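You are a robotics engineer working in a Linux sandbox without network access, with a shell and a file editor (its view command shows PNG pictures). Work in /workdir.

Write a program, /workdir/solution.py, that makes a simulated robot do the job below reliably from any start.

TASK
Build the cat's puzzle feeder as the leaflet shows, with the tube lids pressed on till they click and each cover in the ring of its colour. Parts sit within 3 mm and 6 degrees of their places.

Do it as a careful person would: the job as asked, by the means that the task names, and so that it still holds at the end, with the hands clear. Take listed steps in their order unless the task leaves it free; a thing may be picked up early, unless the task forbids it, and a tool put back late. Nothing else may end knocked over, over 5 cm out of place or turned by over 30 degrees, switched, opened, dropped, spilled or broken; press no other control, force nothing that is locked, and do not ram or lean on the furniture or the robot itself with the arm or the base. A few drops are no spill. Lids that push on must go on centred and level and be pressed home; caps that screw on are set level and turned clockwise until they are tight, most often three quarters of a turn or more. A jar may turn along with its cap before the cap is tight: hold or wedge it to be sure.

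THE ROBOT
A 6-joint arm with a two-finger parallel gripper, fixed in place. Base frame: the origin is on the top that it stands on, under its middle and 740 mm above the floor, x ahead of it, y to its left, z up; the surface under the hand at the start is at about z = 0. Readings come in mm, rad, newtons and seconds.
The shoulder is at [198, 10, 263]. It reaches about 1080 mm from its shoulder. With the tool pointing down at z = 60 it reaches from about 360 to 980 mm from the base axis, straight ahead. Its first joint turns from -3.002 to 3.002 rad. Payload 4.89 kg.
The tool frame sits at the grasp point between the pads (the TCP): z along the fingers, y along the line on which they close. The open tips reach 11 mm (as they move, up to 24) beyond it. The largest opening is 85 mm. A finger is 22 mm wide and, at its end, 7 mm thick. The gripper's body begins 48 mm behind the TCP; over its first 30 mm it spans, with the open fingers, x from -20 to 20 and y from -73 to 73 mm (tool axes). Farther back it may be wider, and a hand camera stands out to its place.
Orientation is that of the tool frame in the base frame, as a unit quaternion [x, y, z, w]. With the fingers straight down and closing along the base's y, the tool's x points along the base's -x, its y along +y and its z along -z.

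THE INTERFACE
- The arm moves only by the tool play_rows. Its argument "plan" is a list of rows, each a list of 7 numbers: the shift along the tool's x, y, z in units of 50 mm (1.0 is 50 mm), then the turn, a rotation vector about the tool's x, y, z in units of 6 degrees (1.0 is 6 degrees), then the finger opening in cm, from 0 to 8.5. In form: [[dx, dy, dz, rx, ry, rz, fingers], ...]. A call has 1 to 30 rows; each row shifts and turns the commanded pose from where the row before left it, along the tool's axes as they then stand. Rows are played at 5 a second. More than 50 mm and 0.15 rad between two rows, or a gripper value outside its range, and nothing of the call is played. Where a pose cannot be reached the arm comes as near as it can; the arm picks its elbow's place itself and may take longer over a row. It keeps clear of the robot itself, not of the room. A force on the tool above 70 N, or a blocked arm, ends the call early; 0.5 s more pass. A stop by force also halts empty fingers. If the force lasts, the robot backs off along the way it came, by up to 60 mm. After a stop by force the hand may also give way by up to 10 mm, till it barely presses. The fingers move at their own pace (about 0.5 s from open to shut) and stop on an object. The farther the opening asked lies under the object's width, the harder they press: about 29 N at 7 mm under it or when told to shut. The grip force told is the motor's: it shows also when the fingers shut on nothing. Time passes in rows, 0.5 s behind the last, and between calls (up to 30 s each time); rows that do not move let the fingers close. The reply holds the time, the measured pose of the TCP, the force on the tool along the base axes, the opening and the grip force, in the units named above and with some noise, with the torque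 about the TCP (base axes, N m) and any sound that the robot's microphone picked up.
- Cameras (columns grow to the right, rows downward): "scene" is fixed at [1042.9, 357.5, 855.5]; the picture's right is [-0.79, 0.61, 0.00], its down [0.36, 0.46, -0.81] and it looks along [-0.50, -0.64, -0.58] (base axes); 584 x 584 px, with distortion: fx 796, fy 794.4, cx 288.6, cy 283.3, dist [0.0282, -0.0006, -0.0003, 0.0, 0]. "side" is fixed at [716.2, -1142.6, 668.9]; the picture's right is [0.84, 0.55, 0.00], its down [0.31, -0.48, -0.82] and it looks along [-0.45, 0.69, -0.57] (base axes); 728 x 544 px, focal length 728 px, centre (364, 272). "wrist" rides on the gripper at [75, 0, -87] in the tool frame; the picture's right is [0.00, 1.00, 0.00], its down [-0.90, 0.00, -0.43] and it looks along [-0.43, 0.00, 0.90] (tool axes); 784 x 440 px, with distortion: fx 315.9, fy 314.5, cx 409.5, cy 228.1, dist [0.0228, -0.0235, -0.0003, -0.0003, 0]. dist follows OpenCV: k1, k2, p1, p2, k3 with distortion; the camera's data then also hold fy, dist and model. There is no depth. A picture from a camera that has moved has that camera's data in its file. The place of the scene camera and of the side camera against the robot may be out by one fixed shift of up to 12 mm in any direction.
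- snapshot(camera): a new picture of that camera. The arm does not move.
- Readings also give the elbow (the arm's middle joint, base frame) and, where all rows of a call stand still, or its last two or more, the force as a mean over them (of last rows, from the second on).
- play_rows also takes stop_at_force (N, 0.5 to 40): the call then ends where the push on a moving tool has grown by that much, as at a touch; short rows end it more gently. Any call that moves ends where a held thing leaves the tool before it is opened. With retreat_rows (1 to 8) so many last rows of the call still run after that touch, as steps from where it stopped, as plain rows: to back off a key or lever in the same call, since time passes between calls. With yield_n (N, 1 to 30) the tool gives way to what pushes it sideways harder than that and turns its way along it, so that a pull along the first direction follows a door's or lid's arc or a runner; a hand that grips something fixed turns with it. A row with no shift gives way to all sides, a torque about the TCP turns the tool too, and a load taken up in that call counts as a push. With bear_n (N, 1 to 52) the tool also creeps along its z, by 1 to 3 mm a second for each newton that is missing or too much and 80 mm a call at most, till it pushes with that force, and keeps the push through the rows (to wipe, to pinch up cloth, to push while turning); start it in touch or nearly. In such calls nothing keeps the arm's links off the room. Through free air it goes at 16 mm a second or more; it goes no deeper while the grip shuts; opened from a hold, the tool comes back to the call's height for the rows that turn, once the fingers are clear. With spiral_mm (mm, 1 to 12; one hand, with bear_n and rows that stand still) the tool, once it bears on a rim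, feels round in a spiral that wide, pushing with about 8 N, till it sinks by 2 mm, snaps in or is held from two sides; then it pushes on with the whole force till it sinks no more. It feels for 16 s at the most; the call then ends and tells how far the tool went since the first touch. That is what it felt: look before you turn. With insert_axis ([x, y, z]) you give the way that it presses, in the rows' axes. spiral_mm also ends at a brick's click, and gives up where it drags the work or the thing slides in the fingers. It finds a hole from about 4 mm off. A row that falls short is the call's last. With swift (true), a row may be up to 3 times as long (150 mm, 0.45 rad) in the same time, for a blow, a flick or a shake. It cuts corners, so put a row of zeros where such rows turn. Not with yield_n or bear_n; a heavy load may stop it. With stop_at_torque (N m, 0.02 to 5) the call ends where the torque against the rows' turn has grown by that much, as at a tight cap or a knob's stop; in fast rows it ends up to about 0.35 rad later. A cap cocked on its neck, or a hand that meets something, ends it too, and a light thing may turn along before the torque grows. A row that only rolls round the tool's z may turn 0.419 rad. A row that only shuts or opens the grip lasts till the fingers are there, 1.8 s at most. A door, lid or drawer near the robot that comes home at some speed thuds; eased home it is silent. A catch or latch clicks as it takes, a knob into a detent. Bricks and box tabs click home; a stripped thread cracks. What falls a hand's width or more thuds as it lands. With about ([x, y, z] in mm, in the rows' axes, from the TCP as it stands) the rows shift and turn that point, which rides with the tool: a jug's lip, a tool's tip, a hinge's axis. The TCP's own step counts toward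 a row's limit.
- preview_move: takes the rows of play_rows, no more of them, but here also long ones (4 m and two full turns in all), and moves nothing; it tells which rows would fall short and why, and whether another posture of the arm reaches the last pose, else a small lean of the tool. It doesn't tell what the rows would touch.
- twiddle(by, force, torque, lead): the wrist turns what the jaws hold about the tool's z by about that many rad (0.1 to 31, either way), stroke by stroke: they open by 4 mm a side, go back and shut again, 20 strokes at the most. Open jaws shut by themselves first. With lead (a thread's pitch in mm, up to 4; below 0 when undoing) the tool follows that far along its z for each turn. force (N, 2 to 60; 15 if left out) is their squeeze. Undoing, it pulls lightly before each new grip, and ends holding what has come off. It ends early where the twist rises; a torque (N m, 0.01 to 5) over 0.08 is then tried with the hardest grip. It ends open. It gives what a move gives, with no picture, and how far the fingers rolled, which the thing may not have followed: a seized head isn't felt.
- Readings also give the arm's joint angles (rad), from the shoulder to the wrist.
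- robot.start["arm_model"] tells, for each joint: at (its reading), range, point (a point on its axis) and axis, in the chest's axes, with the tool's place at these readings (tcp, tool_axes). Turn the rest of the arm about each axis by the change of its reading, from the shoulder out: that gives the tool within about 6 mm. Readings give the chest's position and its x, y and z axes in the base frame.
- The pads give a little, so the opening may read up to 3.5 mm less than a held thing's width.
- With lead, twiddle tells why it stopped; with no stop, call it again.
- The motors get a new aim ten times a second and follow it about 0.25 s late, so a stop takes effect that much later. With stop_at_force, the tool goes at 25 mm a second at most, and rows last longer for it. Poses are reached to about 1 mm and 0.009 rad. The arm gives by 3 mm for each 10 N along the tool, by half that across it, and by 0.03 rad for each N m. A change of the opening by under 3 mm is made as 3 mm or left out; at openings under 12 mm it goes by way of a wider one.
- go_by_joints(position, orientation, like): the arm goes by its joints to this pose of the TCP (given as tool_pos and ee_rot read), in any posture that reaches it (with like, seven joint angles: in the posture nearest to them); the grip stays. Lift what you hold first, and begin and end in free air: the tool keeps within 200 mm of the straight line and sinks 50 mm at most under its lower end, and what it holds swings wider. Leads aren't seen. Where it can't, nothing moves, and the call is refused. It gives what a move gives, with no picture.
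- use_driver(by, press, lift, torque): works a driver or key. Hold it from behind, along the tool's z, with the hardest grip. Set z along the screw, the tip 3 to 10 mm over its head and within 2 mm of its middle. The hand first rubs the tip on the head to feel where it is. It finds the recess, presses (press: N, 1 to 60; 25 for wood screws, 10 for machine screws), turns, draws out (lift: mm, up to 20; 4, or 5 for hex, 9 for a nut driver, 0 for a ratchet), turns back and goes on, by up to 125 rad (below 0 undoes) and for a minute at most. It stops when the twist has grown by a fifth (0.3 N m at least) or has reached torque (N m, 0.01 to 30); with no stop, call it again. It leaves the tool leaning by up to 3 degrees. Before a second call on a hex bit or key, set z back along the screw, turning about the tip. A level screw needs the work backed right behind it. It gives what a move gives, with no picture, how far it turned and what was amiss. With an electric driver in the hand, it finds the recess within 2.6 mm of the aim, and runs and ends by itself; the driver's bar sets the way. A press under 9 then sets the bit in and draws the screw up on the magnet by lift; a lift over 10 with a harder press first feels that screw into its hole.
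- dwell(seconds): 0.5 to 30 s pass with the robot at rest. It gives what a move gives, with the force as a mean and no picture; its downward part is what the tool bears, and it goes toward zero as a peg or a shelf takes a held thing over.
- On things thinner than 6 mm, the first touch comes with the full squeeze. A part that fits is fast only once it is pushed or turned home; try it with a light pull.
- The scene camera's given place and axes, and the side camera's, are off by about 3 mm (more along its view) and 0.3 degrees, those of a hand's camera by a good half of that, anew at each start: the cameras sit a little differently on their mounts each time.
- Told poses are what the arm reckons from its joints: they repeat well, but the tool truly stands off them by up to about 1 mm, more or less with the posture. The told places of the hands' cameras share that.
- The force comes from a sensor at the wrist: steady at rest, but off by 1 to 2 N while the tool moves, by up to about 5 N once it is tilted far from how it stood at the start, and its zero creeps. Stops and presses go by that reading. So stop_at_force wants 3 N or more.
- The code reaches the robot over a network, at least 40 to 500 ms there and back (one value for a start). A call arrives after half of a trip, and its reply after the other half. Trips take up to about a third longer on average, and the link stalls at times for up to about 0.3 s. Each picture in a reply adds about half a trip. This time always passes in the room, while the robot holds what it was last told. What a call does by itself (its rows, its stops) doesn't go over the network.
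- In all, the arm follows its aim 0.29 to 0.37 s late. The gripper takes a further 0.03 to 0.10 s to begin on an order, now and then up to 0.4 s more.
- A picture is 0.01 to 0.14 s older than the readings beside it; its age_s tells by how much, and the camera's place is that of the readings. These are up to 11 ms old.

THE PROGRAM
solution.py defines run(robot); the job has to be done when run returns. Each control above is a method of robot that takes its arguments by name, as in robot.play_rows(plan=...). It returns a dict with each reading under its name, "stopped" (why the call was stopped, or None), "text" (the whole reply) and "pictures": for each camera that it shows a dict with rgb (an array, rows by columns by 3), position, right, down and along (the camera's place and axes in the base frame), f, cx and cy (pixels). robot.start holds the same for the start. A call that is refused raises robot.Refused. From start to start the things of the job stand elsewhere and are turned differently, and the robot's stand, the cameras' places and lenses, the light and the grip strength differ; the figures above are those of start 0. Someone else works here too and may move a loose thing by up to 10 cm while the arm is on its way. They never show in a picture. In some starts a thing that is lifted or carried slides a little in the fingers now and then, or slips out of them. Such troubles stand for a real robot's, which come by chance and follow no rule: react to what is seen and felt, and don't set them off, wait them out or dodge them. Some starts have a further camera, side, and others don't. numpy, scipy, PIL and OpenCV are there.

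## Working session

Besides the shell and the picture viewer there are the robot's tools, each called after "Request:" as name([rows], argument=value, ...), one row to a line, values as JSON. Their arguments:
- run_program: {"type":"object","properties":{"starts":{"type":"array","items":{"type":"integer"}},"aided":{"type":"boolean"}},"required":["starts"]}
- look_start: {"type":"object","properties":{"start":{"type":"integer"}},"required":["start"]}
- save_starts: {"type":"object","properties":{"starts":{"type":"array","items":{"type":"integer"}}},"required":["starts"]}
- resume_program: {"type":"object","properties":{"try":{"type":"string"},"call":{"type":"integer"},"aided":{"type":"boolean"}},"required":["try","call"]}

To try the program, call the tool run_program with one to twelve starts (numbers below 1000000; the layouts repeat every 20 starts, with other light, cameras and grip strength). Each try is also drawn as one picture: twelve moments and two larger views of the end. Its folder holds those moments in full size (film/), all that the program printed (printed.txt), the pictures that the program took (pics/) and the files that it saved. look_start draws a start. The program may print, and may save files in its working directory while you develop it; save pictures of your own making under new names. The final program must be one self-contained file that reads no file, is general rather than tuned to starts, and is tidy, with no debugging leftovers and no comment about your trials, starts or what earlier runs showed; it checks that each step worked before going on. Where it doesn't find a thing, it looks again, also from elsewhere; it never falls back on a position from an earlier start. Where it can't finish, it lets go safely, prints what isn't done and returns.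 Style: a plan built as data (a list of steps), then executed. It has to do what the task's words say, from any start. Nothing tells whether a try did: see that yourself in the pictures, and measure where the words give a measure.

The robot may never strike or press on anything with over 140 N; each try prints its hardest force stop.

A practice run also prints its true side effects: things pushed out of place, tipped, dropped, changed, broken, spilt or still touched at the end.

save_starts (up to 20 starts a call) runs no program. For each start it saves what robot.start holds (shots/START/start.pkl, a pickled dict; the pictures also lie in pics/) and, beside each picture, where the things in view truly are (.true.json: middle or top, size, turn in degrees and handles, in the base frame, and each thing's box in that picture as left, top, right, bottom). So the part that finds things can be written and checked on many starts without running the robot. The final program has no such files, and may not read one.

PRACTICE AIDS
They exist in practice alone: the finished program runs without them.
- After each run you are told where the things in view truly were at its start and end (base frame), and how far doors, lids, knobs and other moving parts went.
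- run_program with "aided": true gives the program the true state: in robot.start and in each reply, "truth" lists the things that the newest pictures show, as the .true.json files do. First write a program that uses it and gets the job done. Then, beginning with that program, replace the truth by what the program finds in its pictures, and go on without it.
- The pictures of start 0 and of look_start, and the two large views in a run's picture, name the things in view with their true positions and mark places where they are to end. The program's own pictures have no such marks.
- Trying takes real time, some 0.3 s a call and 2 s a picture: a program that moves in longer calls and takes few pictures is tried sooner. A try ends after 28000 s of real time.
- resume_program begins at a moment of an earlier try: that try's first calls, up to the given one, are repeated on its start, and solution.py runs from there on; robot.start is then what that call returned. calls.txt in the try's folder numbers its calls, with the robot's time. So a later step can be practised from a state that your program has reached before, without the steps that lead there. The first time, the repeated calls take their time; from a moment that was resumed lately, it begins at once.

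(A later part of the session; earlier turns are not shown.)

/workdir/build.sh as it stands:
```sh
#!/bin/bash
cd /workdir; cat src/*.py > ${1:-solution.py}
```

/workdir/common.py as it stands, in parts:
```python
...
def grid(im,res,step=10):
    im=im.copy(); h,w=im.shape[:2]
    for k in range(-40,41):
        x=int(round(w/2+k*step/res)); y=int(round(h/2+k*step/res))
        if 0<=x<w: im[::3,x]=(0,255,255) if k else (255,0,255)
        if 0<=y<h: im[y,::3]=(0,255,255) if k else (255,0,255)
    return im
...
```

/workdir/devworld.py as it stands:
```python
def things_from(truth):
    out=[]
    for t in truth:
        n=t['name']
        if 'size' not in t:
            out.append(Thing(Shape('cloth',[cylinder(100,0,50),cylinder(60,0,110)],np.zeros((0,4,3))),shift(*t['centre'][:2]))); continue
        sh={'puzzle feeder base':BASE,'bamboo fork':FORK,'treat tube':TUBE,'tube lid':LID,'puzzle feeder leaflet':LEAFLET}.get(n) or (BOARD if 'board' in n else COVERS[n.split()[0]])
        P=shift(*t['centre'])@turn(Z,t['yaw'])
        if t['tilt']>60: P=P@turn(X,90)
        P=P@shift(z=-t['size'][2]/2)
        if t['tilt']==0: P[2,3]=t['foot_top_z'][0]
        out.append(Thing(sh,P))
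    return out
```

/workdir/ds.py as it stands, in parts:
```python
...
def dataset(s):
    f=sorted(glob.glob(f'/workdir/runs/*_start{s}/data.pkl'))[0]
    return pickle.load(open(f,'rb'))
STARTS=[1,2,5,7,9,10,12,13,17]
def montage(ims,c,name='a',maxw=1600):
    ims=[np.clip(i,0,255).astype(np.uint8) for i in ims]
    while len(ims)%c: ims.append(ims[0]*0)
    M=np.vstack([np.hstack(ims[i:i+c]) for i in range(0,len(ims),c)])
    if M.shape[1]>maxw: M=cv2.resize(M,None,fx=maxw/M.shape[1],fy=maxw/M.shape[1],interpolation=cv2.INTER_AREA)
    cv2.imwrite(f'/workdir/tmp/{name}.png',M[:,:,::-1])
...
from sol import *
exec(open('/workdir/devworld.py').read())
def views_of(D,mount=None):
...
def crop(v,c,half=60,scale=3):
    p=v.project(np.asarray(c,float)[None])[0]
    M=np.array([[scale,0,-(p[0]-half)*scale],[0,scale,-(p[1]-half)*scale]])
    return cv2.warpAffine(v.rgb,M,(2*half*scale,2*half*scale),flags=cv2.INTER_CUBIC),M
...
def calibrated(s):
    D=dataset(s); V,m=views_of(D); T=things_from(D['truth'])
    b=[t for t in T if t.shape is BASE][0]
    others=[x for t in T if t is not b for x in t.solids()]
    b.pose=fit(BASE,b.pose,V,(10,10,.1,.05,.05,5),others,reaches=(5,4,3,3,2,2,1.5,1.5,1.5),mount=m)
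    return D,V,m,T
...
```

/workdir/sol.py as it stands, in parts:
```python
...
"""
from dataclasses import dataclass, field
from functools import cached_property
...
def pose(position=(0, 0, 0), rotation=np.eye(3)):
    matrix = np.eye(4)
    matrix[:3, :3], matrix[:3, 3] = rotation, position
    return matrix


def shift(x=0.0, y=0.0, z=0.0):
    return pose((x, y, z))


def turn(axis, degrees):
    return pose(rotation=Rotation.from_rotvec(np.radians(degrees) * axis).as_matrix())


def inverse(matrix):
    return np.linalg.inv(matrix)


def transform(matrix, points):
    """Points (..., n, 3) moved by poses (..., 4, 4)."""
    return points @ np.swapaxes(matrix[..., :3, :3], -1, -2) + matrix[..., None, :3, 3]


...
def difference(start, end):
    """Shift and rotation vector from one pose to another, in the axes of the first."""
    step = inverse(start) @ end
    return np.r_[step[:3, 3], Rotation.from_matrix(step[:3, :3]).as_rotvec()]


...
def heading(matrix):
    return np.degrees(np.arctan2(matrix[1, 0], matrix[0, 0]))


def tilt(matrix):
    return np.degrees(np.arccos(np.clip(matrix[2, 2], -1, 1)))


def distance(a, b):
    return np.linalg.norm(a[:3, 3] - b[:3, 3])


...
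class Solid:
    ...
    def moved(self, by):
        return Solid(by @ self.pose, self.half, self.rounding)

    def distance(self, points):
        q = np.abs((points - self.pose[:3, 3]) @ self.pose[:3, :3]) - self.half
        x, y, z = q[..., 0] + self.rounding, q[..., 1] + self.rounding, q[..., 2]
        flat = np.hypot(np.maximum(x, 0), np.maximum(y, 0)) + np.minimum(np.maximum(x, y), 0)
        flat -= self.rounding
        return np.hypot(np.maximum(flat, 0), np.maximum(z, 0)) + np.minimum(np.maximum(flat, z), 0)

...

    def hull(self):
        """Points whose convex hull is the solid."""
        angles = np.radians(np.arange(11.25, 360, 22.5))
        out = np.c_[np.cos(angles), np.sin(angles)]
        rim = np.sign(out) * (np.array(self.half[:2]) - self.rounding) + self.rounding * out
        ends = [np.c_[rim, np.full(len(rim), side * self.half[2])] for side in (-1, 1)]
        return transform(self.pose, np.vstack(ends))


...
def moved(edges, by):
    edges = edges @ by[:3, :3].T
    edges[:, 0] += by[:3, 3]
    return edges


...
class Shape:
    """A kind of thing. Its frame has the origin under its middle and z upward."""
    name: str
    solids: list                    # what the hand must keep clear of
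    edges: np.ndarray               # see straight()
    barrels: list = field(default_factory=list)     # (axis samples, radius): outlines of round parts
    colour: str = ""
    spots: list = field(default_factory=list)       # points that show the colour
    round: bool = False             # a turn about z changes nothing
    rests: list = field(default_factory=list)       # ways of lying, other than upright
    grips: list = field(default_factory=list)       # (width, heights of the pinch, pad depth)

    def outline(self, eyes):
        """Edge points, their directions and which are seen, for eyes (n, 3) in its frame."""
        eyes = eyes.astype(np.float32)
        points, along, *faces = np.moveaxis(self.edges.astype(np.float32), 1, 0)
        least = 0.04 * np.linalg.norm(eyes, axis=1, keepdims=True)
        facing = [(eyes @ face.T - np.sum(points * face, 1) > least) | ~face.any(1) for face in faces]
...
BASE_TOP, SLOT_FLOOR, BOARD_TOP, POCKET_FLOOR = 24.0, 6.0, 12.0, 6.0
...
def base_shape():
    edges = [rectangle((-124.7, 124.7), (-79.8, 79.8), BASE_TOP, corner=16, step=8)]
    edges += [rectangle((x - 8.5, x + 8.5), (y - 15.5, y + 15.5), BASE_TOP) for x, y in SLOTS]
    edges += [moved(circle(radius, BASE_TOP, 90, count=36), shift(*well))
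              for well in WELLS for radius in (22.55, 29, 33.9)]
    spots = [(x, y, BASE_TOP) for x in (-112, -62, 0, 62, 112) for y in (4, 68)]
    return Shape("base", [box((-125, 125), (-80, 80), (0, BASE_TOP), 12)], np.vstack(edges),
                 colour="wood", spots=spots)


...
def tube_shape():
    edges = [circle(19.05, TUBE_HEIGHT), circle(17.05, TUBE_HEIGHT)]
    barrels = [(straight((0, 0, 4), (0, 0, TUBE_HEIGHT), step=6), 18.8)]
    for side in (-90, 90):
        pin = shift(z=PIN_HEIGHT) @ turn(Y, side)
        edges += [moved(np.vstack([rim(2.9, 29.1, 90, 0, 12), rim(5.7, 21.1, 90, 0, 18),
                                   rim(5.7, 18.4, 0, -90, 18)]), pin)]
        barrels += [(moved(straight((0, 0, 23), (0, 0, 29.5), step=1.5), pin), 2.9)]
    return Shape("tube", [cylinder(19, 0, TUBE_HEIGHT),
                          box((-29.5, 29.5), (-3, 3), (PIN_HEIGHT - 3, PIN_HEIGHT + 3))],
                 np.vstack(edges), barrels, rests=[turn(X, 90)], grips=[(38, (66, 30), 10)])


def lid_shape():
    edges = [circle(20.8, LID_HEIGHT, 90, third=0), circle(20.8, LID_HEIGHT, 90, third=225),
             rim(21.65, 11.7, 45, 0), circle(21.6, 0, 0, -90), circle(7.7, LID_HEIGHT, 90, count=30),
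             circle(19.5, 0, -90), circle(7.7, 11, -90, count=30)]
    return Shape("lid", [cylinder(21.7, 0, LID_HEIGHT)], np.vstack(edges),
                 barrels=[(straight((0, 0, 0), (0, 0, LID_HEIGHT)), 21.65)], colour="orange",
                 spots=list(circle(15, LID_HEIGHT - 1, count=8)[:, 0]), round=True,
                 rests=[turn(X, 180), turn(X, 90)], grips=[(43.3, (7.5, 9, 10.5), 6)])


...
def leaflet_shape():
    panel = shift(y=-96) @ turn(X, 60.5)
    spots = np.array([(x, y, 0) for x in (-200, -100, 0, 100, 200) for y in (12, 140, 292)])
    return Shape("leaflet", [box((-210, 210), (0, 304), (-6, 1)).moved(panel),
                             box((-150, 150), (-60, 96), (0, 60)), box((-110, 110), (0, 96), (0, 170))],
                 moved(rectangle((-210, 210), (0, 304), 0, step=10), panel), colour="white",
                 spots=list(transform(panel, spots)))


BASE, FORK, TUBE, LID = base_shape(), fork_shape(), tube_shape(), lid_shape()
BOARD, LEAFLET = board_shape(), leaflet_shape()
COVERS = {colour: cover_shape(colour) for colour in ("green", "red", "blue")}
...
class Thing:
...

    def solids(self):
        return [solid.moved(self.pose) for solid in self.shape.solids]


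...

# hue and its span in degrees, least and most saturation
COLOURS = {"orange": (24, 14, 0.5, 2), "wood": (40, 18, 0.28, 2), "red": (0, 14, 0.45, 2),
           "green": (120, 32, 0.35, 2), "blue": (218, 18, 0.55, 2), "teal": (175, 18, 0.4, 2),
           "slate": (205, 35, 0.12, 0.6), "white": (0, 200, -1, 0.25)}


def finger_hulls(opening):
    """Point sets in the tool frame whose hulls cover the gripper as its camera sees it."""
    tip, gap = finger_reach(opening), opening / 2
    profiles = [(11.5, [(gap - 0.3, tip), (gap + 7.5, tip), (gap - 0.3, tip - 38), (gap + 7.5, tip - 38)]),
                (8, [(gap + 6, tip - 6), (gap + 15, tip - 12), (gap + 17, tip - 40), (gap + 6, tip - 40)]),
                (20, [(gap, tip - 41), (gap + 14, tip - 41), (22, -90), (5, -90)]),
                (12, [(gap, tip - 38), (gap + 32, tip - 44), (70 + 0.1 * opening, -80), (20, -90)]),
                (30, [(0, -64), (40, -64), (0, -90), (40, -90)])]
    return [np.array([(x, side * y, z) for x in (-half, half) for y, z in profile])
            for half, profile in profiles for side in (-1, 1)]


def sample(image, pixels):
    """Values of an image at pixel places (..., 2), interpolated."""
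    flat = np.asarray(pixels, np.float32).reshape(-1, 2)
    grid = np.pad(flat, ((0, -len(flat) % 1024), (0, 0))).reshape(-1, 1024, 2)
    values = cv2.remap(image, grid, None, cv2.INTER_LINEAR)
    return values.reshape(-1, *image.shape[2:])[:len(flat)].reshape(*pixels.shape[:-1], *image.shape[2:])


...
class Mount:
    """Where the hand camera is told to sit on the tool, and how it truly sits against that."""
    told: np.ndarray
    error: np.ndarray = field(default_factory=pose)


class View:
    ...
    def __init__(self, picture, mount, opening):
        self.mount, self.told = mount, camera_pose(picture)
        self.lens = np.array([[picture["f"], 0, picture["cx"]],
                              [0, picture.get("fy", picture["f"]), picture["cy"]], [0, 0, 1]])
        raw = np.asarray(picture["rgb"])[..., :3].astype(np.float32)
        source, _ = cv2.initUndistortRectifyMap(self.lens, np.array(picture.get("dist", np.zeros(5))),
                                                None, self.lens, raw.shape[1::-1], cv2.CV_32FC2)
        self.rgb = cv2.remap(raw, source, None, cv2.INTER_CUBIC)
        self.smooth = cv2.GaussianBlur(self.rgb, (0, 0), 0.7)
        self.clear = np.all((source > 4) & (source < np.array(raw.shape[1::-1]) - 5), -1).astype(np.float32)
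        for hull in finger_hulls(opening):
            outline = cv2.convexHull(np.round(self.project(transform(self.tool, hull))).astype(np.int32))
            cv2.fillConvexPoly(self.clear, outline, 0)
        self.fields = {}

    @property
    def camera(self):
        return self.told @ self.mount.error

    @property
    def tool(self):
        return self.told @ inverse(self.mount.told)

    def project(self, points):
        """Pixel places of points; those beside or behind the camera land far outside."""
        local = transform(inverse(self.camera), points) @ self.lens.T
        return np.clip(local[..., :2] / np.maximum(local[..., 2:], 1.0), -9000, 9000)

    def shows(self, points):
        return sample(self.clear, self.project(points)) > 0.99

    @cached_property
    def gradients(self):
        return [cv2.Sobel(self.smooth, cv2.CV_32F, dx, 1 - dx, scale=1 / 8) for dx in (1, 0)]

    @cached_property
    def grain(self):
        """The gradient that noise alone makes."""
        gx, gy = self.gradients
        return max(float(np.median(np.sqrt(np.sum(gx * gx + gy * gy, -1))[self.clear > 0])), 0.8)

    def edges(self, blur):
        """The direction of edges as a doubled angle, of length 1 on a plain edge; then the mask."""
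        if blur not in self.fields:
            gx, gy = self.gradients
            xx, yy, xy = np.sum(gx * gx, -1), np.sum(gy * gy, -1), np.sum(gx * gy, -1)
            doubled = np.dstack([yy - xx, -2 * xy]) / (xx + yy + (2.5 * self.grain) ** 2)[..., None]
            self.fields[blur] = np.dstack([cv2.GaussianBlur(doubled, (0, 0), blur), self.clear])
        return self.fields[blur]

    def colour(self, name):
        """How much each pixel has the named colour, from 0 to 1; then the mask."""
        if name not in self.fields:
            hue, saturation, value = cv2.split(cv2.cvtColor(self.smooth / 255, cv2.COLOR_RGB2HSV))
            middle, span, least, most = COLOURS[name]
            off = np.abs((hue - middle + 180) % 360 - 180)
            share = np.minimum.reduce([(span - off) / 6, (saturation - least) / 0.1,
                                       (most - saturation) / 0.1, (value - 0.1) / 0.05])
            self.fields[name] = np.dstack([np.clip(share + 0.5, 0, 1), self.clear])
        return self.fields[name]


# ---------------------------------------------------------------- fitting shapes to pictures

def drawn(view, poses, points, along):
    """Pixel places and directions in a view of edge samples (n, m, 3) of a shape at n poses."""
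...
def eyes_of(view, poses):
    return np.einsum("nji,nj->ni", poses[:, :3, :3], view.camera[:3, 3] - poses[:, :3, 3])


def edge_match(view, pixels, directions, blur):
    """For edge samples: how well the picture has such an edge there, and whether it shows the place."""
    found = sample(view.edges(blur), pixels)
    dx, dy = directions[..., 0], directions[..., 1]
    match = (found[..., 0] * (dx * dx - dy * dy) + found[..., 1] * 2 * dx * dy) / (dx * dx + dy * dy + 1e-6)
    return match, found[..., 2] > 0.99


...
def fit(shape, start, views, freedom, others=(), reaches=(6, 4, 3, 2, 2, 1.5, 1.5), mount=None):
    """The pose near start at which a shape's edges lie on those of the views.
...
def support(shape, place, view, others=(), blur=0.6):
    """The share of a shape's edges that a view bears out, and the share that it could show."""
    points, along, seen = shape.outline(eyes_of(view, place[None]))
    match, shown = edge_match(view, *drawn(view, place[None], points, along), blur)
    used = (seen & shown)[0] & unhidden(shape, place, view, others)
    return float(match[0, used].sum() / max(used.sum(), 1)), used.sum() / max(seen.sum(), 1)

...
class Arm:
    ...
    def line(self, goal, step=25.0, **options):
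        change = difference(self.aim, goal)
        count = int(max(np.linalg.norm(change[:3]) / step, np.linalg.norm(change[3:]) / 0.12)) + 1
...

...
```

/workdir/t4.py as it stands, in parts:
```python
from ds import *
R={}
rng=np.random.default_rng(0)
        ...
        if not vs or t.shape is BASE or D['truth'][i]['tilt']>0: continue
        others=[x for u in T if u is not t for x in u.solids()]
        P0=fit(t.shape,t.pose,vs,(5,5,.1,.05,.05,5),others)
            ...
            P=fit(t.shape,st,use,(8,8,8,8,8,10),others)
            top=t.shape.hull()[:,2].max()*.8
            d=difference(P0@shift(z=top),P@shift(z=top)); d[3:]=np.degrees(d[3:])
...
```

```bash
cd /workdir && python3 - <<'EOF'
s=open('/workdir/src/20_shapes.py').read()
s=s.replace('''    round: bool = False             # a turn about z changes nothing
''','''    round: bool = False             # its body is round about z
    period: float = 180.0           # the turn about z after which it looks the same; 0 for any
''')
s=s.replace('colour="wood", spots=spots)','colour="wood", spots=spots, period=360)')
s=s.replace('barrels, rests=[turn(X, 90)], grips','barrels, round=True, rests=[turn(X, 90)], grips')
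s=s.replace('''round=True,
                 rests=[turn(X, 180), turn(X, 90)]''','''round=True, period=0,
                 rests=[turn(X, angle) for angle in (25, 180, 155, 90)]''')
s=s.replace('''round=True,
                 rests=[turn(X, 122)]''','''round=True, period=0,
                 rests=[turn(X, 122)]''')
s=s.replace('''panel), colour="white",
                 spots=list(transform(panel, spots)))''','''panel), period=360)''')
s=s.replace('''    spots = np.array([(x, y, 0) for x in (-200, -100, 0, 100, 200) for y in (12, 140, 292)])\n''','')
s=s.replace('''    def hull(self):
        return np.vstack([solid.hull() for solid in self.solids])
''','''    @cached_property
    def hull(self):
        return np.vstack([solid.hull() for solid in self.solids])

    @cached_property
    def middle(self):
        return (self.hull.min(0) + self.hull.max(0)) / 2

    def thinned(self, count):
        """The same shape with about so many edge samples."""
        every = max(round(len(self.edges) / count), 1)
        return replace(self, edges=self.edges[::every],
                       barrels=[(line[every // 2::every], radius) for line, radius in self.barrels
                                if len(line) > every // 2])
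''')
s=s.replace('''    def solids(self):
        return [solid.moved(self.pose) for solid in self.shape.solids]
''','''    @property
    def middle(self):
        return transform(self.pose, self.shape.middle[None])[0]

    @property
    def solids(self):
        return [solid.moved(self.pose) for solid in self.shape.solids]


def solids_of(things, *without):
    return [solid for thing in things if thing not in without for solid in thing.solids]
''')
open('/workdir/src/20_shapes.py','w').write(s)
s=open('/workdir/src/10_head.py').read()
s=s.replace("import dataclass, field","import dataclass, field, replace")
open('/workdir/src/10_head.py','w').write(s)
s=open('/workdir/src/30_view.py').read()
a=s.index('    def colour(self, name)')
s=s[:a]+'''    def colour(self, name):
        """How much each pixel has the named colour, from 0 to 1, or edges nearby; then the mask."""
        if name not in self.fields:
            if name:
                hue, saturation, value = cv2.split(cv2.cvtColor(self.smooth / 255, cv2.COLOR_RGB2HSV))
                middle, span, least, most = COLOURS[name]
                off = np.abs((hue - middle + 180) % 360 - 180)
                share = 0.5 + np.minimum.reduce([(span - off) / 6, (saturation - least) / 0.1,
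                                                 (most - saturation) / 0.1, (value - 0.1) / 0.05])
            else:
                plain = np.linalg.norm(self.edges(1.0)[..., :2], axis=-1) > 0.3
                share = cv2.dilate(plain.astype(np.float32), np.ones((17, 17)))
            self.fields[name] = np.dstack([np.clip(share, 0, 1), self.clear])
        return self.fields[name]
'''
s=s.replace(', "white": (0, 200, -1, 0.25)}','}')
open('/workdir/src/30_view.py','w').write(s)
for f in ('ds.py','t4.py','devworld.py'):
    s=open('/workdir/'+f).read().replace('.solids()','.solids').replace('shape.hull()','shape.hull'); open('/workdir/'+f,'w').write(s)
EOF
cat > src/45_find.py <<'EOF'


# ---------------------------------------------------------------- finding things

TABLE = (-60.0, 680.0), (-1120.0, 200.0)        # where things may lie, in x and y
SUPPORTS = 0.0, POCKET_FLOOR, BOARD_TOP
STEADY, LOOSE = (6, 6, 3, 0.5, 0.5, 8), (6, 6, 6, 10, 10, 10)       # freedoms for fit()


def tint(colour, points, views):
    """The share of the views in which points (n, m, 3) have a colour."""
    total, count = np.zeros(len(points)), np.zeros(len(points))
    for view in views:
        found = sample(view.colour(colour), view.project(points))
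        shown = found[..., 1] > 0.99
        total += np.sum(found[..., 0] * shown, 1)
        count += shown.sum(1)
    return total / np.maximum(count, min(len(views), 2) * points.shape[1])


def likeness(shape, poses, views, blur):
    """How well a shape's edges match the views at each of many poses."""
    total, count = np.zeros(len(poses)), np.zeros(len(poses))
    middles = transform(poses, shape.middle[None])[:, 0]
    for view in views:
        inside = np.flatnonzero(np.all(np.abs(view.project(middles) - view.lens[:2, 2])
                                       < 1.2 * view.lens[:2, 2], 1))
        for batch in np.array_split(inside, len(inside) // 1500 + 1):
            if len(batch):
                points, along, seen = shape.outline(eyes_of(view, poses[batch]))
                match, shown = edge_match(view, *drawn(view, poses[batch], points, along), blur)
                share = (seen & shown) / np.maximum(seen.sum(1, keepdims=True), 1)
                total[batch] += np.sum(match * share, 1)
                count[batch] += share.sum(1)
    return total / (count + 0.5)


def score(shape, place, views, others):
    """How sure it is that a shape stands at a pose: 0.5 or more where it does."""
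    matches, shares = np.array([support(shape, place, view, others) for view in views]).T
    return float(matches @ shares / (shares.sum() + 0.15))


def scan(shape, rest, views, region, keep):
    """The likeliest poses, well apart, of a shape that rests in one way somewhere in a region."""
    lying = shift(*-transform(rest, shape.middle[None])[0]) @ rest
    body = transform(lying, shape.hull)
    radius = np.linalg.norm(body[:, :2], axis=1).max()
    step = float(np.clip(round(radius / 16), 3, 12))
    level = abs(rest[2, 2]) > 0.999
    yaws = [0] if shape.round and level else np.arange(0, shape.period if level else 360,
                                                       np.degrees(1.5 * step / radius))
    turned = np.array([turn(Z, yaw) @ lying for yaw in yaws])
    cells = np.stack(np.meshgrid(*(np.arange(*limits, step) for limits in region), [0.0]), -1).reshape(-1, 3)
    spots = np.array(shape.spots or [shape.middle])
    found = []
    for height in SUPPORTS if shape.grips else SUPPORTS[:1]:
        middles = cells + (height - body[:, 2].min()) * Z
        around = middles[:, None] + 9 * np.array([X, Y, -X, -Y])
        middles = middles[tint(shape.colour, around, views) > (0.3 if shape.colour else 0.8)]
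        poses = np.repeat(turned[None], len(middles), 0)
        poses[:, :, :3, 3] += middles[:, None]
        poses = poses.reshape(-1, 4, 4)
        if shape.colour and len(poses):
            poses = poses[tint(shape.colour, transform(poses, spots), views) > 0.45]
        found.append(poses)
    poses = np.concatenate(found)
    if not len(poses):
        return []
    for count, share in ((24, 0.05), (90, 1)):
        scores = likeness(shape.thinned(count), poses, views, step / 2)
        poses = poses[np.argsort(-scores)[:max(int(share * len(poses)), 400)]]
    best = []
    while len(poses) and len(best) < keep:
        best.append(poses[0])
        middles = transform(poses, shape.middle[None])[:, 0]
        poses = poses[np.linalg.norm((middles - middles[0])[:, :2], axis=1) > 2 * step + 8]
    return best


def locate(shape, guess, views, others, freedom=LOOSE, reach=6.0):
    """The thing of this shape that lies near a guess, with its score."""
    reaches = [*np.geomspace(reach, 1.5, 6), 1.5]
    starts = [guess]
    if shape.round and shape.period:
        guess = fit(shape, guess, views, freedom, others, reaches[:3])
        spun = np.array([guess @ turn(Z, angle) for angle in range(-90, 90, 5)])
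        guess = spun[np.argmax(likeness(shape, spun, views, 1.0))]
        starts = [guess @ shift(*offset) for offset in 1.5 * np.array([0 * X, X, Y, Z, -X, -Y, -Z])]
        reaches = reaches[2:]
    places = [fit(shape, start, views, freedom, others, reaches) for start in starts]
    scores = [score(shape, place, views, others) for place in places]
    return Thing(shape, places[int(np.argmax(scores))], max(scores))


def overlaps(thing, others):
    """Whether a thing's core lies inside another solid, or far under the table."""
    core = transform(thing.pose, thing.shape.middle + 0.5 * (thing.shape.hull - thing.shape.middle))
    return core[:, 2].min() < -3 or any(np.mean(solid.distance(core) < 0) > 0.4 for solid in others)


def nearest_views(views, point, count):
    """The views that show a point best."""
    return sorted(views, key=lambda view: np.linalg.norm(view.camera[:3, 3] - point)
                  + 1000 * (not view.shows(point[None])[0]))[:count]


def find(shape, count, views, known, region=TABLE):
    """Up to count things of a shape that the views show and that are not yet known."""
    found = []
    for rest in [pose(), *shape.rests]:
        others = solids_of(known)
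        for guess in scan(shape, rest, views, region, 2 * count + 2):
            if not overlaps(Thing(shape, guess), others):
                near = nearest_views(views, Thing(shape, guess).middle, 6)
                found.append(locate(shape, guess, near, others, LOOSE if shape.grips else STEADY))
        kept = []
        for thing in sorted(found, key=lambda thing: -thing.score):
            if thing.score > DOUBTFUL and not overlaps(thing, solids_of(known + kept)):
                kept.append(thing)
        found = kept[:count]
        if len(found) == count and found[-1].score > SURE[shape.name.split()[-1]]:
            break
    return found


DOUBTFUL = 0.15
SURE = dict(base=.4, board=.4, leaflet=.3, fork=.5, tube=.35, lid=.65, cover=.5)
EOF
./build.sh sol.py && cat > t5.py <<'EOF'
from ds import *
import time,sys
for s in map(int,sys.argv[1:]):
    D=dataset(s); D['log']=[l for l in D['log'] if l['tag']=='survey']; V,m=views_of(D); T=things_from(D['truth'])
    known=[]
    for sh,n in [(BASE,1),(BOARD,2),(LEAFLET,1),(COVERS['red'],1),(COVERS['green'],1),(COVERS['blue'],1),(LID,3),(FORK,4),(TUBE,3)]:
        t0=time.time(); F=find(sh,n,V,known)
        if sh is BASE: F[0].pose=fit(BASE,F[0].pose,V,(10,10,.2,.1,.1,5),[],reaches=(5,4,3,3,2,2,1.5,1.5),mount=m)
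        known+=F; out=[]
        for f in F:
            t=min((t for t in T if t.shape is sh),key=lambda t:np.linalg.norm(t.middle-f.middle))
            tt=D['truth'][T.index(t)]
            dy=(heading(f.pose)-heading(t.pose)+sh.period/2)%sh.period-sh.period/2 if sh.period else 0
            out.append('%.2f(%.0fmm y%.0f t%.0f)'%(f.score,np.linalg.norm(t.middle-f.middle),dy,tilt(f.pose)-tt['tilt']))
        print(s,sh.name,'%.1fs'%(time.time()-t0),*out,'MISSING' if len(F)<n else '',flush=True)
EOF
python3 t5.py 2 17
```

```text
2 base 2.5s 0.77(2mm y-0 t0) 
2 board 0.4s 0.51(3mm y-1 t1) MISSING
2 leaflet 3.9s 0.63(5mm y-0 t0) 
2 red cover 1.3s 0.78(2mm y0 t0) 
2 green cover 1.1s 0.65(2mm y0 t0) 
2 blue cover 1.8s MISSING
2 lid 1.4s 0.77(2mm y0 t1) 0.71(3mm y0 t-5) 0.70(3mm y0 t-2) 
2 fork 13.1s 0.69(2mm y0 t0) 0.67(1mm y1 t0) 0.66(2mm y-0 t0) 0.65(2mm y0 t0) 
2 tube 5.9s 0.44(1mm y-1 t3) 0.43(2mm y-1 t3) 0.38(1mm y-52 t2) 
17 base 1.9s 0.65(5mm y-0 t1) 
17 board 0.6s 0.78(4mm y1 t0) 0.77(5mm y-0 t1) 
17 leaflet 4.6s 0.58(2mm y-0 t0) 
17 red cover 1.3s 0.78(4mm y0 t0) 
17 green cover 1.1s 0.65(5mm y0 t1) 
17 blue cover 1.8s MISSING
17 lid 1.3s 0.87(5mm y0 t1) 0.80(5mm y0 t1) 0.78(5mm y0 t-2) 
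17 fork 10.5s 0.69(4mm y0 t0) 0.68(4mm y-0 t0) 0.65(4mm y0 t0) 0.61(3mm y0 t1) bash:  2247 Killed                     python3 t5.py 2 17
```

```bash
cd /workdir && cat > t6.py <<'EOF'
from ds import *
for s in STARTS:
    D=dataset(s); D['log']=[l for l in D['log'] if l['tag']=='survey']; V,m=views_of(D); T=things_from(D['truth'])
    R={}
    for t in T:
        if t.shape.name=='cloth': pts=transform(t.pose,np.array([[x,y,40.] for x in(-30,0,30) for y in (-30,0,30)])); key='teal'
        elif t.shape.colour: pts=transform(t.pose,np.array(t.shape.spots,float)); key=t.shape.colour+t.shape.name[0]
        else: continue
        for v in V:
            hsv=cv2.cvtColor(v.smooth/255,cv2.COLOR_RGB2HSV); px=v.project(pts[v.shows(pts)])
            if len(px): R.setdefault(key,[]).append(hsv[px[:,1].round().astype(int),px[:,0].round().astype(int)])
    pts=np.array([[x,y,0.] for x in (560,600) for y in range(-1000,0,100)])
    for v in V:
        hsv=cv2.cvtColor(v.smooth/255,cv2.COLOR_RGB2HSV); px=v.project(pts[v.shows(pts)])
        if len(px): R.setdefault('table',[]).append(hsv[px[:,1].round().astype(int),px[:,0].round().astype(int)])
    out=[]
    for k,v in sorted(R.items()):
        v=np.vstack(v); 
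        if k[:3]=='red': v[:,0]=(v[:,0]+180)%360-180
        q=np.percentile(v,[20,80],axis=0); out.append('%s %d-%d %.2f-%.2f'%(k[:3]+k[-1],q[0,0],q[1,0],q[0,1],q[1,1]))
    print(s,' | '.join(out))
EOF
python3 t6.py
```

```text
1 blub 214-216 0.39-0.59 | greg 112-118 0.30-0.44 | oral 22-27 0.45-0.71 | redr 2-6 0.45-0.68 | slab 196-201 0.16-0.22 | tabe 62-70 0.09-0.10 | teal 170-173 0.37-0.43 | woob 37-40 0.40-0.54 | woof 31-38 0.43-0.55
2 blub 211-214 0.39-0.56 | greg 105-113 0.36-0.47 | oral 24-30 0.60-0.72 | redr 6-8 0.55-0.70 | slab 174-188 0.10-0.15 | tabe 53-59 0.12-0.14 | teal 161-166 0.36-0.42 | woob 38-41 0.40-0.49 | woof 30-36 0.49-0.60
5 blub 215-216 0.34-0.58 | greg 102-113 0.33-0.46 | oral 20-24 0.61-0.74 | redr 4-5 0.57-0.72 | slab 194-199 0.12-0.18 | tabe 45-50 0.13-0.17 | teal 164-171 0.32-0.42 | woob 35-37 0.47-0.57 | woof 29-34 0.48-0.59
7 blub 214-215 0.41-0.60 | greg 114-120 0.32-0.44 | oral 25-28 0.57-0.70 | redr 4-6 0.53-0.69 | slab 197-200 0.18-0.24 | tabe 75-83 0.07-0.10 | teal 170-173 0.36-0.44 | woob 39-41 0.39-0.49 | woof 31-37 0.45-0.56
9 blub 214-216 0.36-0.57 | greg 108-115 0.31-0.44 | oral 21-28 0.60-0.75 | redr 4-6 0.56-0.70 | slab 196-202 0.14-0.20 | tabe 46-53 0.09-0.14 | teal 167-170 0.36-0.43 | woob 37-39 0.42-0.53 | woof 30-35 0.48-0.59
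10 blub 211-213 0.45-0.62 | greg 124-126 0.32-0.45 | oral 30-33 0.49-0.65 | redr 3-6 0.47-0.65 | slab 198-202 0.24-0.29 | tabe 129-142 0.06-0.07 | teal 175-178 0.39-0.47 | woob 44-47 0.30-0.43 | woof 34-43 0.39-0.53
12 blub 213-215 0.41-0.60 | greg 112-120 0.33-0.45 | oral 24-28 0.52-0.71 | redr 4-5 0.56-0.69 | slab 201-204 0.20-0.25 | tabe 64-69 0.06-0.06 | teal 175-178 0.37-0.44 | woob 37-39 0.38-0.51 | woof 30-34 0.48-0.58
13 blub 213-215 0.35-0.58 | greg 105-113 0.35-0.48 | oral 19-24 0.63-0.76 | redr 4-6 0.56-0.73 | slab 171-189 0.10-0.15 | tabe 49-53 0.15-0.17 | teal 163-166 0.37-0.43 | woob 34-38 0.48-0.59 | woof 30-34 0.51-0.62
17 blub 213-215 0.32-0.56 | greg 104-114 0.29-0.44 | oral 25-37 0.50-0.68 | redr 4-8 0.46-0.67 | slab 190-196 0.11-0.16 | tabe 49-54 0.12-0.14 | teal 163-168 0.29-0.39 | woob 44-58 0.33-0.46 | woof 30-35 0.44-0.57
```

```bash
cd /workdir && python3 - <<'EOF'
s=open('/workdir/src/30_view.py').read()
a=s.index('# hue and its span'); b=s.index('def finger_hulls')
s=s[:a]+'''# hue and its span in degrees, least and most saturation, with the table taken as grey
COLOURS = {"orange": (22, 18, 0.38, 2), "wood": (36, 24, 0.2, 2), "red": (0, 14, 0.35, 2),
           "green": (125, 28, 0.2, 2), "blue": (218, 16, 0.4, 2), "teal": (180, 16, 0.27, 2),
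           "slate": (212, 22, 0.15, 0.5)}


'''+s[b:]
s=s.replace('''    error: np.ndarray = field(default_factory=pose)
''','''    error: np.ndarray = field(default_factory=pose)
    balance: np.ndarray = field(default_factory=lambda: np.ones(3, np.float32))
''')
s=s.replace('''        self.rgb = cv2.remap(raw, source, None, cv2.INTER_CUBIC)
        self.smooth = cv2.GaussianBlur(self.rgb, (0, 0), 0.7)
''','''        self.rgb = cv2.GaussianBlur(cv2.remap(raw, source, None, cv2.INTER_CUBIC), (0, 0), 0.7)
''')
s=s.replace('self.smooth / 255','self.rgb * self.mount.balance / 255').replace('self.smooth','self.rgb')
s=s.replace('''        if blur not in self.fields:
            gx, gy''','''        if blur not in self.fields:
            self.forget()
            gx, gy''').replace('''        if name not in self.fields:
''','''        if name not in self.fields:
            self.forget()
''')
s=s.replace('''    def edges(self, blur):''','''    def forget(self):
        """Keeps only the newest of the derived pictures."""
        self.fields = dict(list(self.fields.items())[-3:])

    def edges(self, blur):''')
open('/workdir/src/30_view.py','w').write(s)
s=open('/workdir/src/45_find.py').read()
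s=s.replace('''SUPPORTS = 0.0, POCKET_FLOOR, BOARD_TOP
''','')
s=s.replace('''def tint(''','''def grid(region, step):
    return np.stack(np.meshgrid(*(np.arange(*limits, step) for limits in region), [0.0]), -1).reshape(-1, 3)


def balance(views):
    """Gains for red, green and blue that make the table grey."""
    points = grid(((200, 620), (-1000, 100)), 20)
    colours = np.vstack([sample(view.rgb, view.project(points))[view.shows(points)] for view in views])
    colours = colours[(colours.max(1) < 245) & (colours.min(1) > 60)]
    return np.median(colours.mean(1, keepdims=True) / colours, 0)


def footings(cells, known, radius):
    """Pairs of a height and the cells at which a thing of some radius may rest that high."""
    bare = np.ones(len(cells), bool)
    for thing in known:
        for height in {BOARD: (POCKET_FLOOR, BOARD_TOP), BASE: (BASE_TOP,)}.get(thing.shape, ()):
            inside = np.abs(transform(inverse(thing.pose), cells)[:, :2]) - thing.shape.solids[0].half[:2]
            bare &= inside.max(1) > -radius
            yield height, cells[inside.max(1) < 8]
    yield 0.0, cells[bare]


def tint(''')
a=s.index('def scan('); b=s.index('def locate(')
s=s[:a]+'''def scan(shape, rest, views, known, region, keep):
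    """The likeliest poses, well apart, of a shape that rests in one way somewhere in a region."""
    lying = shift(*-transform(rest, shape.middle[None])[0]) @ rest
    body = transform(lying, shape.hull)
    radius = np.linalg.norm(body[:, :2], axis=1).max()
    step = float(np.clip(round(radius / 12), 3, 12))
    level = abs(rest[2, 2]) > 0.999
    yaws = [0] if shape.round and level else np.arange(0, shape.period if level else 360,
                                                       np.degrees(1.5 * step / radius))
    turned = np.array([turn(Z, yaw) @ lying for yaw in yaws], np.float32)
    rough, found, scores = shape.thinned(24), [np.zeros((0, 4, 4))], [[]]
    for height, cells in footings(grid(region, step), known if shape.grips else [], radius):
        middles = cells + (height - body[:, 2].min()) * Z
        around = middles[:, None] + 9 * np.array([X, Y, -X, -Y])
        middles = middles[tint(shape.colour, around, views) > (0.3 if shape.colour else 0.8)]
        for first in range(0, len(middles), 1000):
            poses = np.repeat(turned[None], len(middles[first:first + 1000]), 0)
            poses[:, :, :3, 3] += middles[first:first + 1000, None]
            poses = poses.reshape(-1, 4, 4)
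            if shape.colour:
                poses = poses[tint(shape.colour, transform(poses, np.array(shape.spots)), views) > 0.45]
            found.append(poses)
            scores.append(likeness(rough, poses, views, step / 2))
    poses = np.concatenate(found)[np.argsort(-np.concatenate(scores))[:4000]]
    poses = poses[np.argsort(-likeness(shape.thinned(90), poses, views, step / 2))]
    best = []
    while len(poses) and len(best) < keep:
        best.append(pose(poses[0, :3, 3], Rotation.from_matrix(poses[0, :3, :3]).as_matrix()))
        middles = transform(poses, shape.middle[None])[:, 0]
        poses = poses[np.linalg.norm((middles - middles[0])[:, :2], axis=1) > 2 * step + 8]
    return best


'''+s[b:]
s=s.replace('scan(shape, rest, views, region,','scan(shape, rest, views, known, region,')
open('/workdir/src/45_find.py','w').write(s)
s=open('/workdir/src/30_view.py').read()
s=s.replace('''    grid = np.pad(flat, ((0, -len(flat) % 1024), (0, 0))).reshape(-1, 1024, 2)
    values = cv2.remap(image, grid, None, cv2.INTER_LINEAR)''','''    rows = np.pad(flat, ((0, 1024 - len(flat) % 1024), (0, 0))).reshape(-1, 1024, 2)
    values = cv2.remap(image, rows, None, cv2.INTER_LINEAR)''')
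open('/workdir/src/30_view.py','w').write(s)
s=open('/workdir/t5.py').read().replace("    known=[]\n","    known=[]; m.balance=balance(V)\n"); open('/workdir/t5.py','w').write(s)
s=open('/workdir/t6.py').read().replace("    R={}\n","    R={}; m.balance=balance(V)\n").replace('v.smooth/255','v.rgb*m.balance/255'); open('/workdir/t6.py','w').write(s)
EOF
./build.sh sol.py; python3 t6.py; export OMP_NUM_THREADS=1 OPENBLAS_NUM_THREADS=1; (python3 t5.py 1 2 5 7 > tmp/o1 &  python3 t5.py 9 10 12 13 17 > tmp/o2; wait); cat tmp/o1 tmp/o2 | grep -v cover; cat tmp/o1 tmp/o2 | grep cover | awk '{printf "%s %s %s | ", $1,$2,$5}'
```

```text
1 blub 218-220 0.43-0.63 | greg 124-127 0.24-0.42 | oral 18-24 0.40-0.69 | redr -1-2 0.42-0.65 | slab 212-215 0.23-0.29 | tabe 57-230 0.01-0.02 | teal 184-187 0.39-0.45 | woob 32-36 0.34-0.50 | woof 27-34 0.38-0.51
2 blub 217-219 0.46-0.62 | greg 119-123 0.28-0.42 | oral 21-27 0.55-0.68 | redr 1-3 0.49-0.66 | slab 209-212 0.21-0.26 | tabe 52-246 0.01-0.03 | teal 180-184 0.37-0.43 | woob 34-38 0.32-0.42 | woof 27-34 0.42-0.55
5 blub 219-222 0.43-0.64 | greg 123-126 0.26-0.42 | oral 19-22 0.55-0.69 | redr 0-2 0.50-0.67 | slab 213-216 0.24-0.29 | tabe 34-204 0.00-0.03 | teal 185-189 0.36-0.46 | woob 33-35 0.38-0.50 | woof 26-32 0.39-0.52
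7 blub 218-220 0.45-0.63 | greg 123-125 0.27-0.43 | oral 20-25 0.54-0.68 | redr 0-2 0.50-0.67 | slab 212-214 0.23-0.28 | tabe 71-228 0.01-0.02 | teal 182-185 0.38-0.45 | woob 32-36 0.35-0.46 | woof 27-33 0.41-0.53
9 blub 217-219 0.42-0.61 | greg 121-125 0.25-0.41 | oral 20-27 0.55-0.72 | redr 0-3 0.52-0.66 | slab 211-214 0.23-0.28 | tabe 35-221 0.01-0.05 | teal 181-184 0.38-0.45 | woob 36-38 0.35-0.47 | woof 29-33 0.42-0.55
10 blub 215-217 0.44-0.62 | greg 123-125 0.27-0.41 | oral 23-28 0.50-0.65 | redr 1-3 0.48-0.66 | slab 210-213 0.22-0.28 | tabe 54-242 0.00-0.01 | teal 181-184 0.37-0.45 | woob 34-38 0.31-0.44 | woof 29-35 0.40-0.54
12 blub 216-220 0.44-0.62 | greg 123-126 0.31-0.44 | oral 21-26 0.49-0.70 | redr 1-3 0.54-0.67 | slab 211-212 0.24-0.29 | tabe 70-241 0.00-0.01 | teal 183-186 0.39-0.45 | woob 34-37 0.35-0.48 | woof 28-32 0.45-0.55
13 blub 219-221 0.45-0.64 | greg 123-127 0.29-0.43 | oral 17-22 0.56-0.71 | redr -1-2 0.48-0.67 | slab 212-216 0.24-0.29 | tabe 38-226 0.01-0.03 | teal 185-187 0.42-0.47 | woob 32-36 0.38-0.51 | woof 27-31 0.42-0.55
17 blub 219-221 0.42-0.62 | greg 125-129 0.24-0.41 | oral 23-36 0.42-0.63 | redr -2-3 0.39-0.62 | slab 213-216 0.23-0.27 | tabe 72-227 0.01-0.03 | teal 184-187 0.33-0.43 | woob 44-64 0.23-0.37 | woof 27-33 0.35-0.50
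1 base 1.8s 0.72(5mm y0 t0) 
1 board 0.7s 0.74(4mm y0 t0) 0.73(4mm y0 t0) 
1 leaflet 3.9s 0.69(3mm y-0 t0) 
1 lid 7.2s 0.87(4mm y0 t0) 0.78(4mm y0 t1) 0.69(4mm y0 t-0) 
1 fork 4.8s 0.67(5mm y-0 t0) 0.67(4mm y0 t1) 0.66(4mm y-0 t1) 0.63(4mm y0 t0) 
1 tube 5.2s 0.50(3mm y-0 t2) 0.40(3mm y-1 t3) 0.35(4mm y0 t1) 
2 base 1.6s 0.59(2mm y-0 t0) 
2 board 0.6s 0.70(2mm y-0 t1) 0.50(2mm y-0 t0) 
2 leaflet 3.6s 0.62(5mm y-0 t0) 
2 lid 7.3s 0.77(2mm y0 t1) 0.71(2mm y0 t0) 0.69(3mm y0 t-3) 
2 fork 4.7s 0.68(1mm y0 t0) 0.67(1mm y1 t0) 0.66(1mm y-0 t0) 0.65(2mm y0 t0) 
2 tube 4.5s 0.44(1mm y-1 t3) 0.43(1mm y-1 t3) 0.39(1mm y-54 t1) 
5 base 1.9s 0.83(4mm y0 t0) 
5 board 0.7s 0.80(4mm y0 t0) 0.75(4mm y-0 t0) 
5 leaflet 4.6s 0.51(420mm y3 t0) 
5 lid 25.0s 0.87(4mm y0 t1) 0.84(4mm y0 t0) 0.64(5mm y0 t-1) 
5 fork 5.3s 0.69(4mm y-0 t0) 0.67(4mm y0 t0) 0.66(4mm y-2 t0) 0.66(4mm y-1 t0) 
5 tube 4.8s 0.52(3mm y-0 t2) 0.49(4mm y-1 t2) 0.47(3mm y-1 t1) 
7 base 1.7s 0.82(1mm y-0 t0) 
7 board 0.7s 0.78(2mm y0 t0) 0.77(2mm y0 t0) 
7 leaflet 3.8s 0.50(5mm y-1 t0) 
7 lid 1.5s 0.87(2mm y0 t1) 0.84(1mm y0 t1) 0.70(1mm y0 t0) 
7 fork 5.1s 0.70(2mm y0 t0) 0.67(1mm y0 t0) 0.66(2mm y0 t0) 0.64(2mm y-0 t0) 
7 tube 37.6s 0.50(165mm y-56 t99) 0.43(3mm y-0 t3) 0.41(2mm y-0 t3) 
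9 base 2.1s 0.82(2mm y-0 t0) 
9 board 0.7s 0.79(2mm y0 t0) 0.69(2mm y-0 t0) 
9 leaflet 4.0s 0.76(4mm y-0 t0) 
9 lid 8.7s 0.85(2mm y0 t1) 0.85(2mm y0 t1) 0.72(2mm y0 t1) 
9 fork 5.4s 0.72(2mm y-0 t0) 0.68(2mm y-0 t0) 0.67(3mm y-0 t0) 0.66(2mm y1 t0) 
9 tube 4.5s 0.50(1mm y-1 t1) 0.50(2mm y-0 t1) 0.42(2mm y-1 t1) 
10 base 1.7s 0.71(2mm y0 t0) 
10 board 0.6s 0.76(2mm y0 t0) 0.68(1mm y0 t0) 
10 leaflet 4.2s 0.54(6mm y-0 t1) 
10 lid 1.5s 0.86(2mm y0 t1) 0.83(2mm y0 t1) 0.81(2mm y0 t1) 
10 fork 4.9s 0.72(1mm y0 t0) 0.70(2mm y1 t0) 0.69(2mm y-0 t0) 0.67(2mm y0 t0) 
10 tube 4.4s 0.49(2mm y-1 t2) 0.48(2mm y-0 t2) 0.43(2mm y-0 t1) 
12 base 1.7s 0.85(1mm y1 t0) 
12 board 0.6s 0.82(1mm y0 t0) 0.81(1mm y0 t0) 
12 leaflet 4.4s 0.55(6mm y1 t1) 
12 lid 1.6s 0.89(2mm y0 t1) 0.86(1mm y0 t2) 0.84(1mm y0 t1) 
12 fork 5.3s 0.74(1mm y0 t0) 0.73(1mm y0 t0) 0.63(2mm y0 t0) 0.60(1mm y-1 t0) 
12 tube 5.0s 0.52(2mm y-0 t2) 0.49(2mm y0 t2) 0.45(1mm y-85 t2) 
13 base 1.8s 0.76(2mm y0 t0) 
13 board 0.7s 0.76(2mm y0 t0) 0.68(3mm y0 t1) 
13 leaflet 4.0s 0.56(6mm y1 t1) 
13 lid 8.5s 0.84(3mm y0 t1) 0.74(3mm y0 t0) 0.69(1mm y0 t1) 
13 fork 5.4s 0.70(2mm y-0 t0) 0.67(2mm y-0 t0) 0.65(2mm y0 t0) 0.62(2mm y0 t0) 
13 tube 4.7s 0.44(2mm y-0 t0) 0.42(2mm y-0 t2) 0.37(3mm y-59 t1) 
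17 base 1.4s 0.67(3mm y-0 t0) 
17 board 0.6s 0.79(2mm y0 t0) 0.78(3mm y1 t0) 
17 leaflet 4.4s 0.58(3mm y-0 t0) 
17 lid 1.4s 0.87(4mm y0 t0) 0.80(4mm y0 t1) 0.78(4mm y0 t-2) 
17 fork 3.6s 0.69(3mm y0 t0) 0.68(3mm y-0 t0) 0.65(3mm y0 t0) 0.61(2mm y0 t1) 
17 tube 40.6s 0.47(3mm y-1 t2) 0.45(3mm y-0 t3) 0.34(640mm y-25 t84) 
1 red 0.75(4mm | 1 green 0.65(5mm | 1 blue 0.61(5mm | 2 red 0.78(1mm | 2 green 0.65(2mm | 2 blue 0.68(2mm | 5 red 0.79(4mm | 5 green 0.70(4mm | 5 blue 0.77(5mm | 7 red 0.76(2mm | 7 green 0.64(1mm | 7 blue 0.71(1mm | 9 red 0.77(2mm | 9 green 0.65(2mm | 9 blue 0.72(3mm | 10 red 0.75(2mm | 10 green 0.65(1mm | 10 blue 0.70(2mm | 12 red 0.81(1mm | 12 green 0.71(2mm | 12 blue 0.75(1mm | 13 red 0.75(2mm | 13 green 0.63(3mm | 13 blue 0.56(2mm | 17 red 0.78(3mm | 17 green 0.65(4mm | 17 blue 0.74(4mm | 
```

```bash
cd /workdir && cat > t7.py <<'EOF'
from ds import *
ims=[]
for s,pick in ((7,None),(17,None)):
    D,V,m,T=calibrated(s); S=[v for v in V if v.tag=='survey']
    tubes=[(i,t) for i,t in enumerate(T) if t.shape is TUBE]
    sc=[]
    for i,t in tubes:
        near=nearest_views(S,t.middle,6); o=solids_of(T,t)
        f=locate(TUBE,t.pose,near,o); sc.append(f.score); print(s,D['truth'][i],'%.2f'%f.score,difference(t.pose,f.pose))
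    i,t=tubes[int(np.argmin(sc))] if s==7 else [x for x in tubes if tilt(x[1].pose)>45][0]
    for v in nearest_views(S,t.middle,4): ims.append(crop(v,t.middle,half=50,scale=3)[0])
    for v in V:
        if v.tag==i: ims.append(cv2.resize(crop(v,t.middle,half=100,scale=2)[0],(300,300)))
montage(ims,6,maxw=2000)
EOF
python3 t7.py
```

```text
7 {'name': 'treat tube', 'centre': [479.0, -465.0, 39.0], 'size': [59.0, 38.0, 78.0], 'yaw': 87.0, 'tilt': 0, 'foot_top_z': [0.0, 78.0]} 0.27 [-1.31  0.41 -0.43 -0.02  0.01 -0.96]
7 {'name': 'treat tube', 'centre': [307.0, -265.0, 45.0], 'size': [59.0, 38.0, 78.0], 'yaw': 90.0, 'tilt': 0, 'foot_top_z': [6.0, 84.0]} 0.41 [-1.96  2.78  0.01  0.04  0.02 -0.01]
7 {'name': 'treat tube', 'centre': [190.0, -229.0, 39.0], 'size': [59.0, 38.0, 78.0], 'yaw': -32.0, 'tilt': 0, 'foot_top_z': [0.0, 78.0]} 0.43 [ 1.76 -3.75  0.33 -0.04 -0.02 -0.  ]
17 {'name': 'treat tube', 'centre': [325.0, -320.0, 45.0], 'size': [59.0, 38.0, 78.0], 'yaw': 90.0, 'tilt': 0, 'foot_top_z': [6.0, 84.0]} 0.46 [-3.86  1.31  0.61  0.03  0.04 -0.01]
17 {'name': 'treat tube', 'centre': [324.0, -232.0, 45.0], 'size': [59.0, 38.0, 78.0], 'yaw': 90.0, 'tilt': 0, 'foot_top_z': [6.0, 84.0]} 0.47 [-2.09  0.33 -0.25  0.02  0.02 -0.02]
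17 {'name': 'treat tube', 'centre': [192.0, -252.0, 19.0], 'size': [59.0, 38.0, 78.0], 'yaw': -131.0, 'tilt': 90, 'foot_top_z': [-6.0, 43.0]} 0.24 [-0.52 -1.61 -0.9   0.02  0.02  0.67]
```

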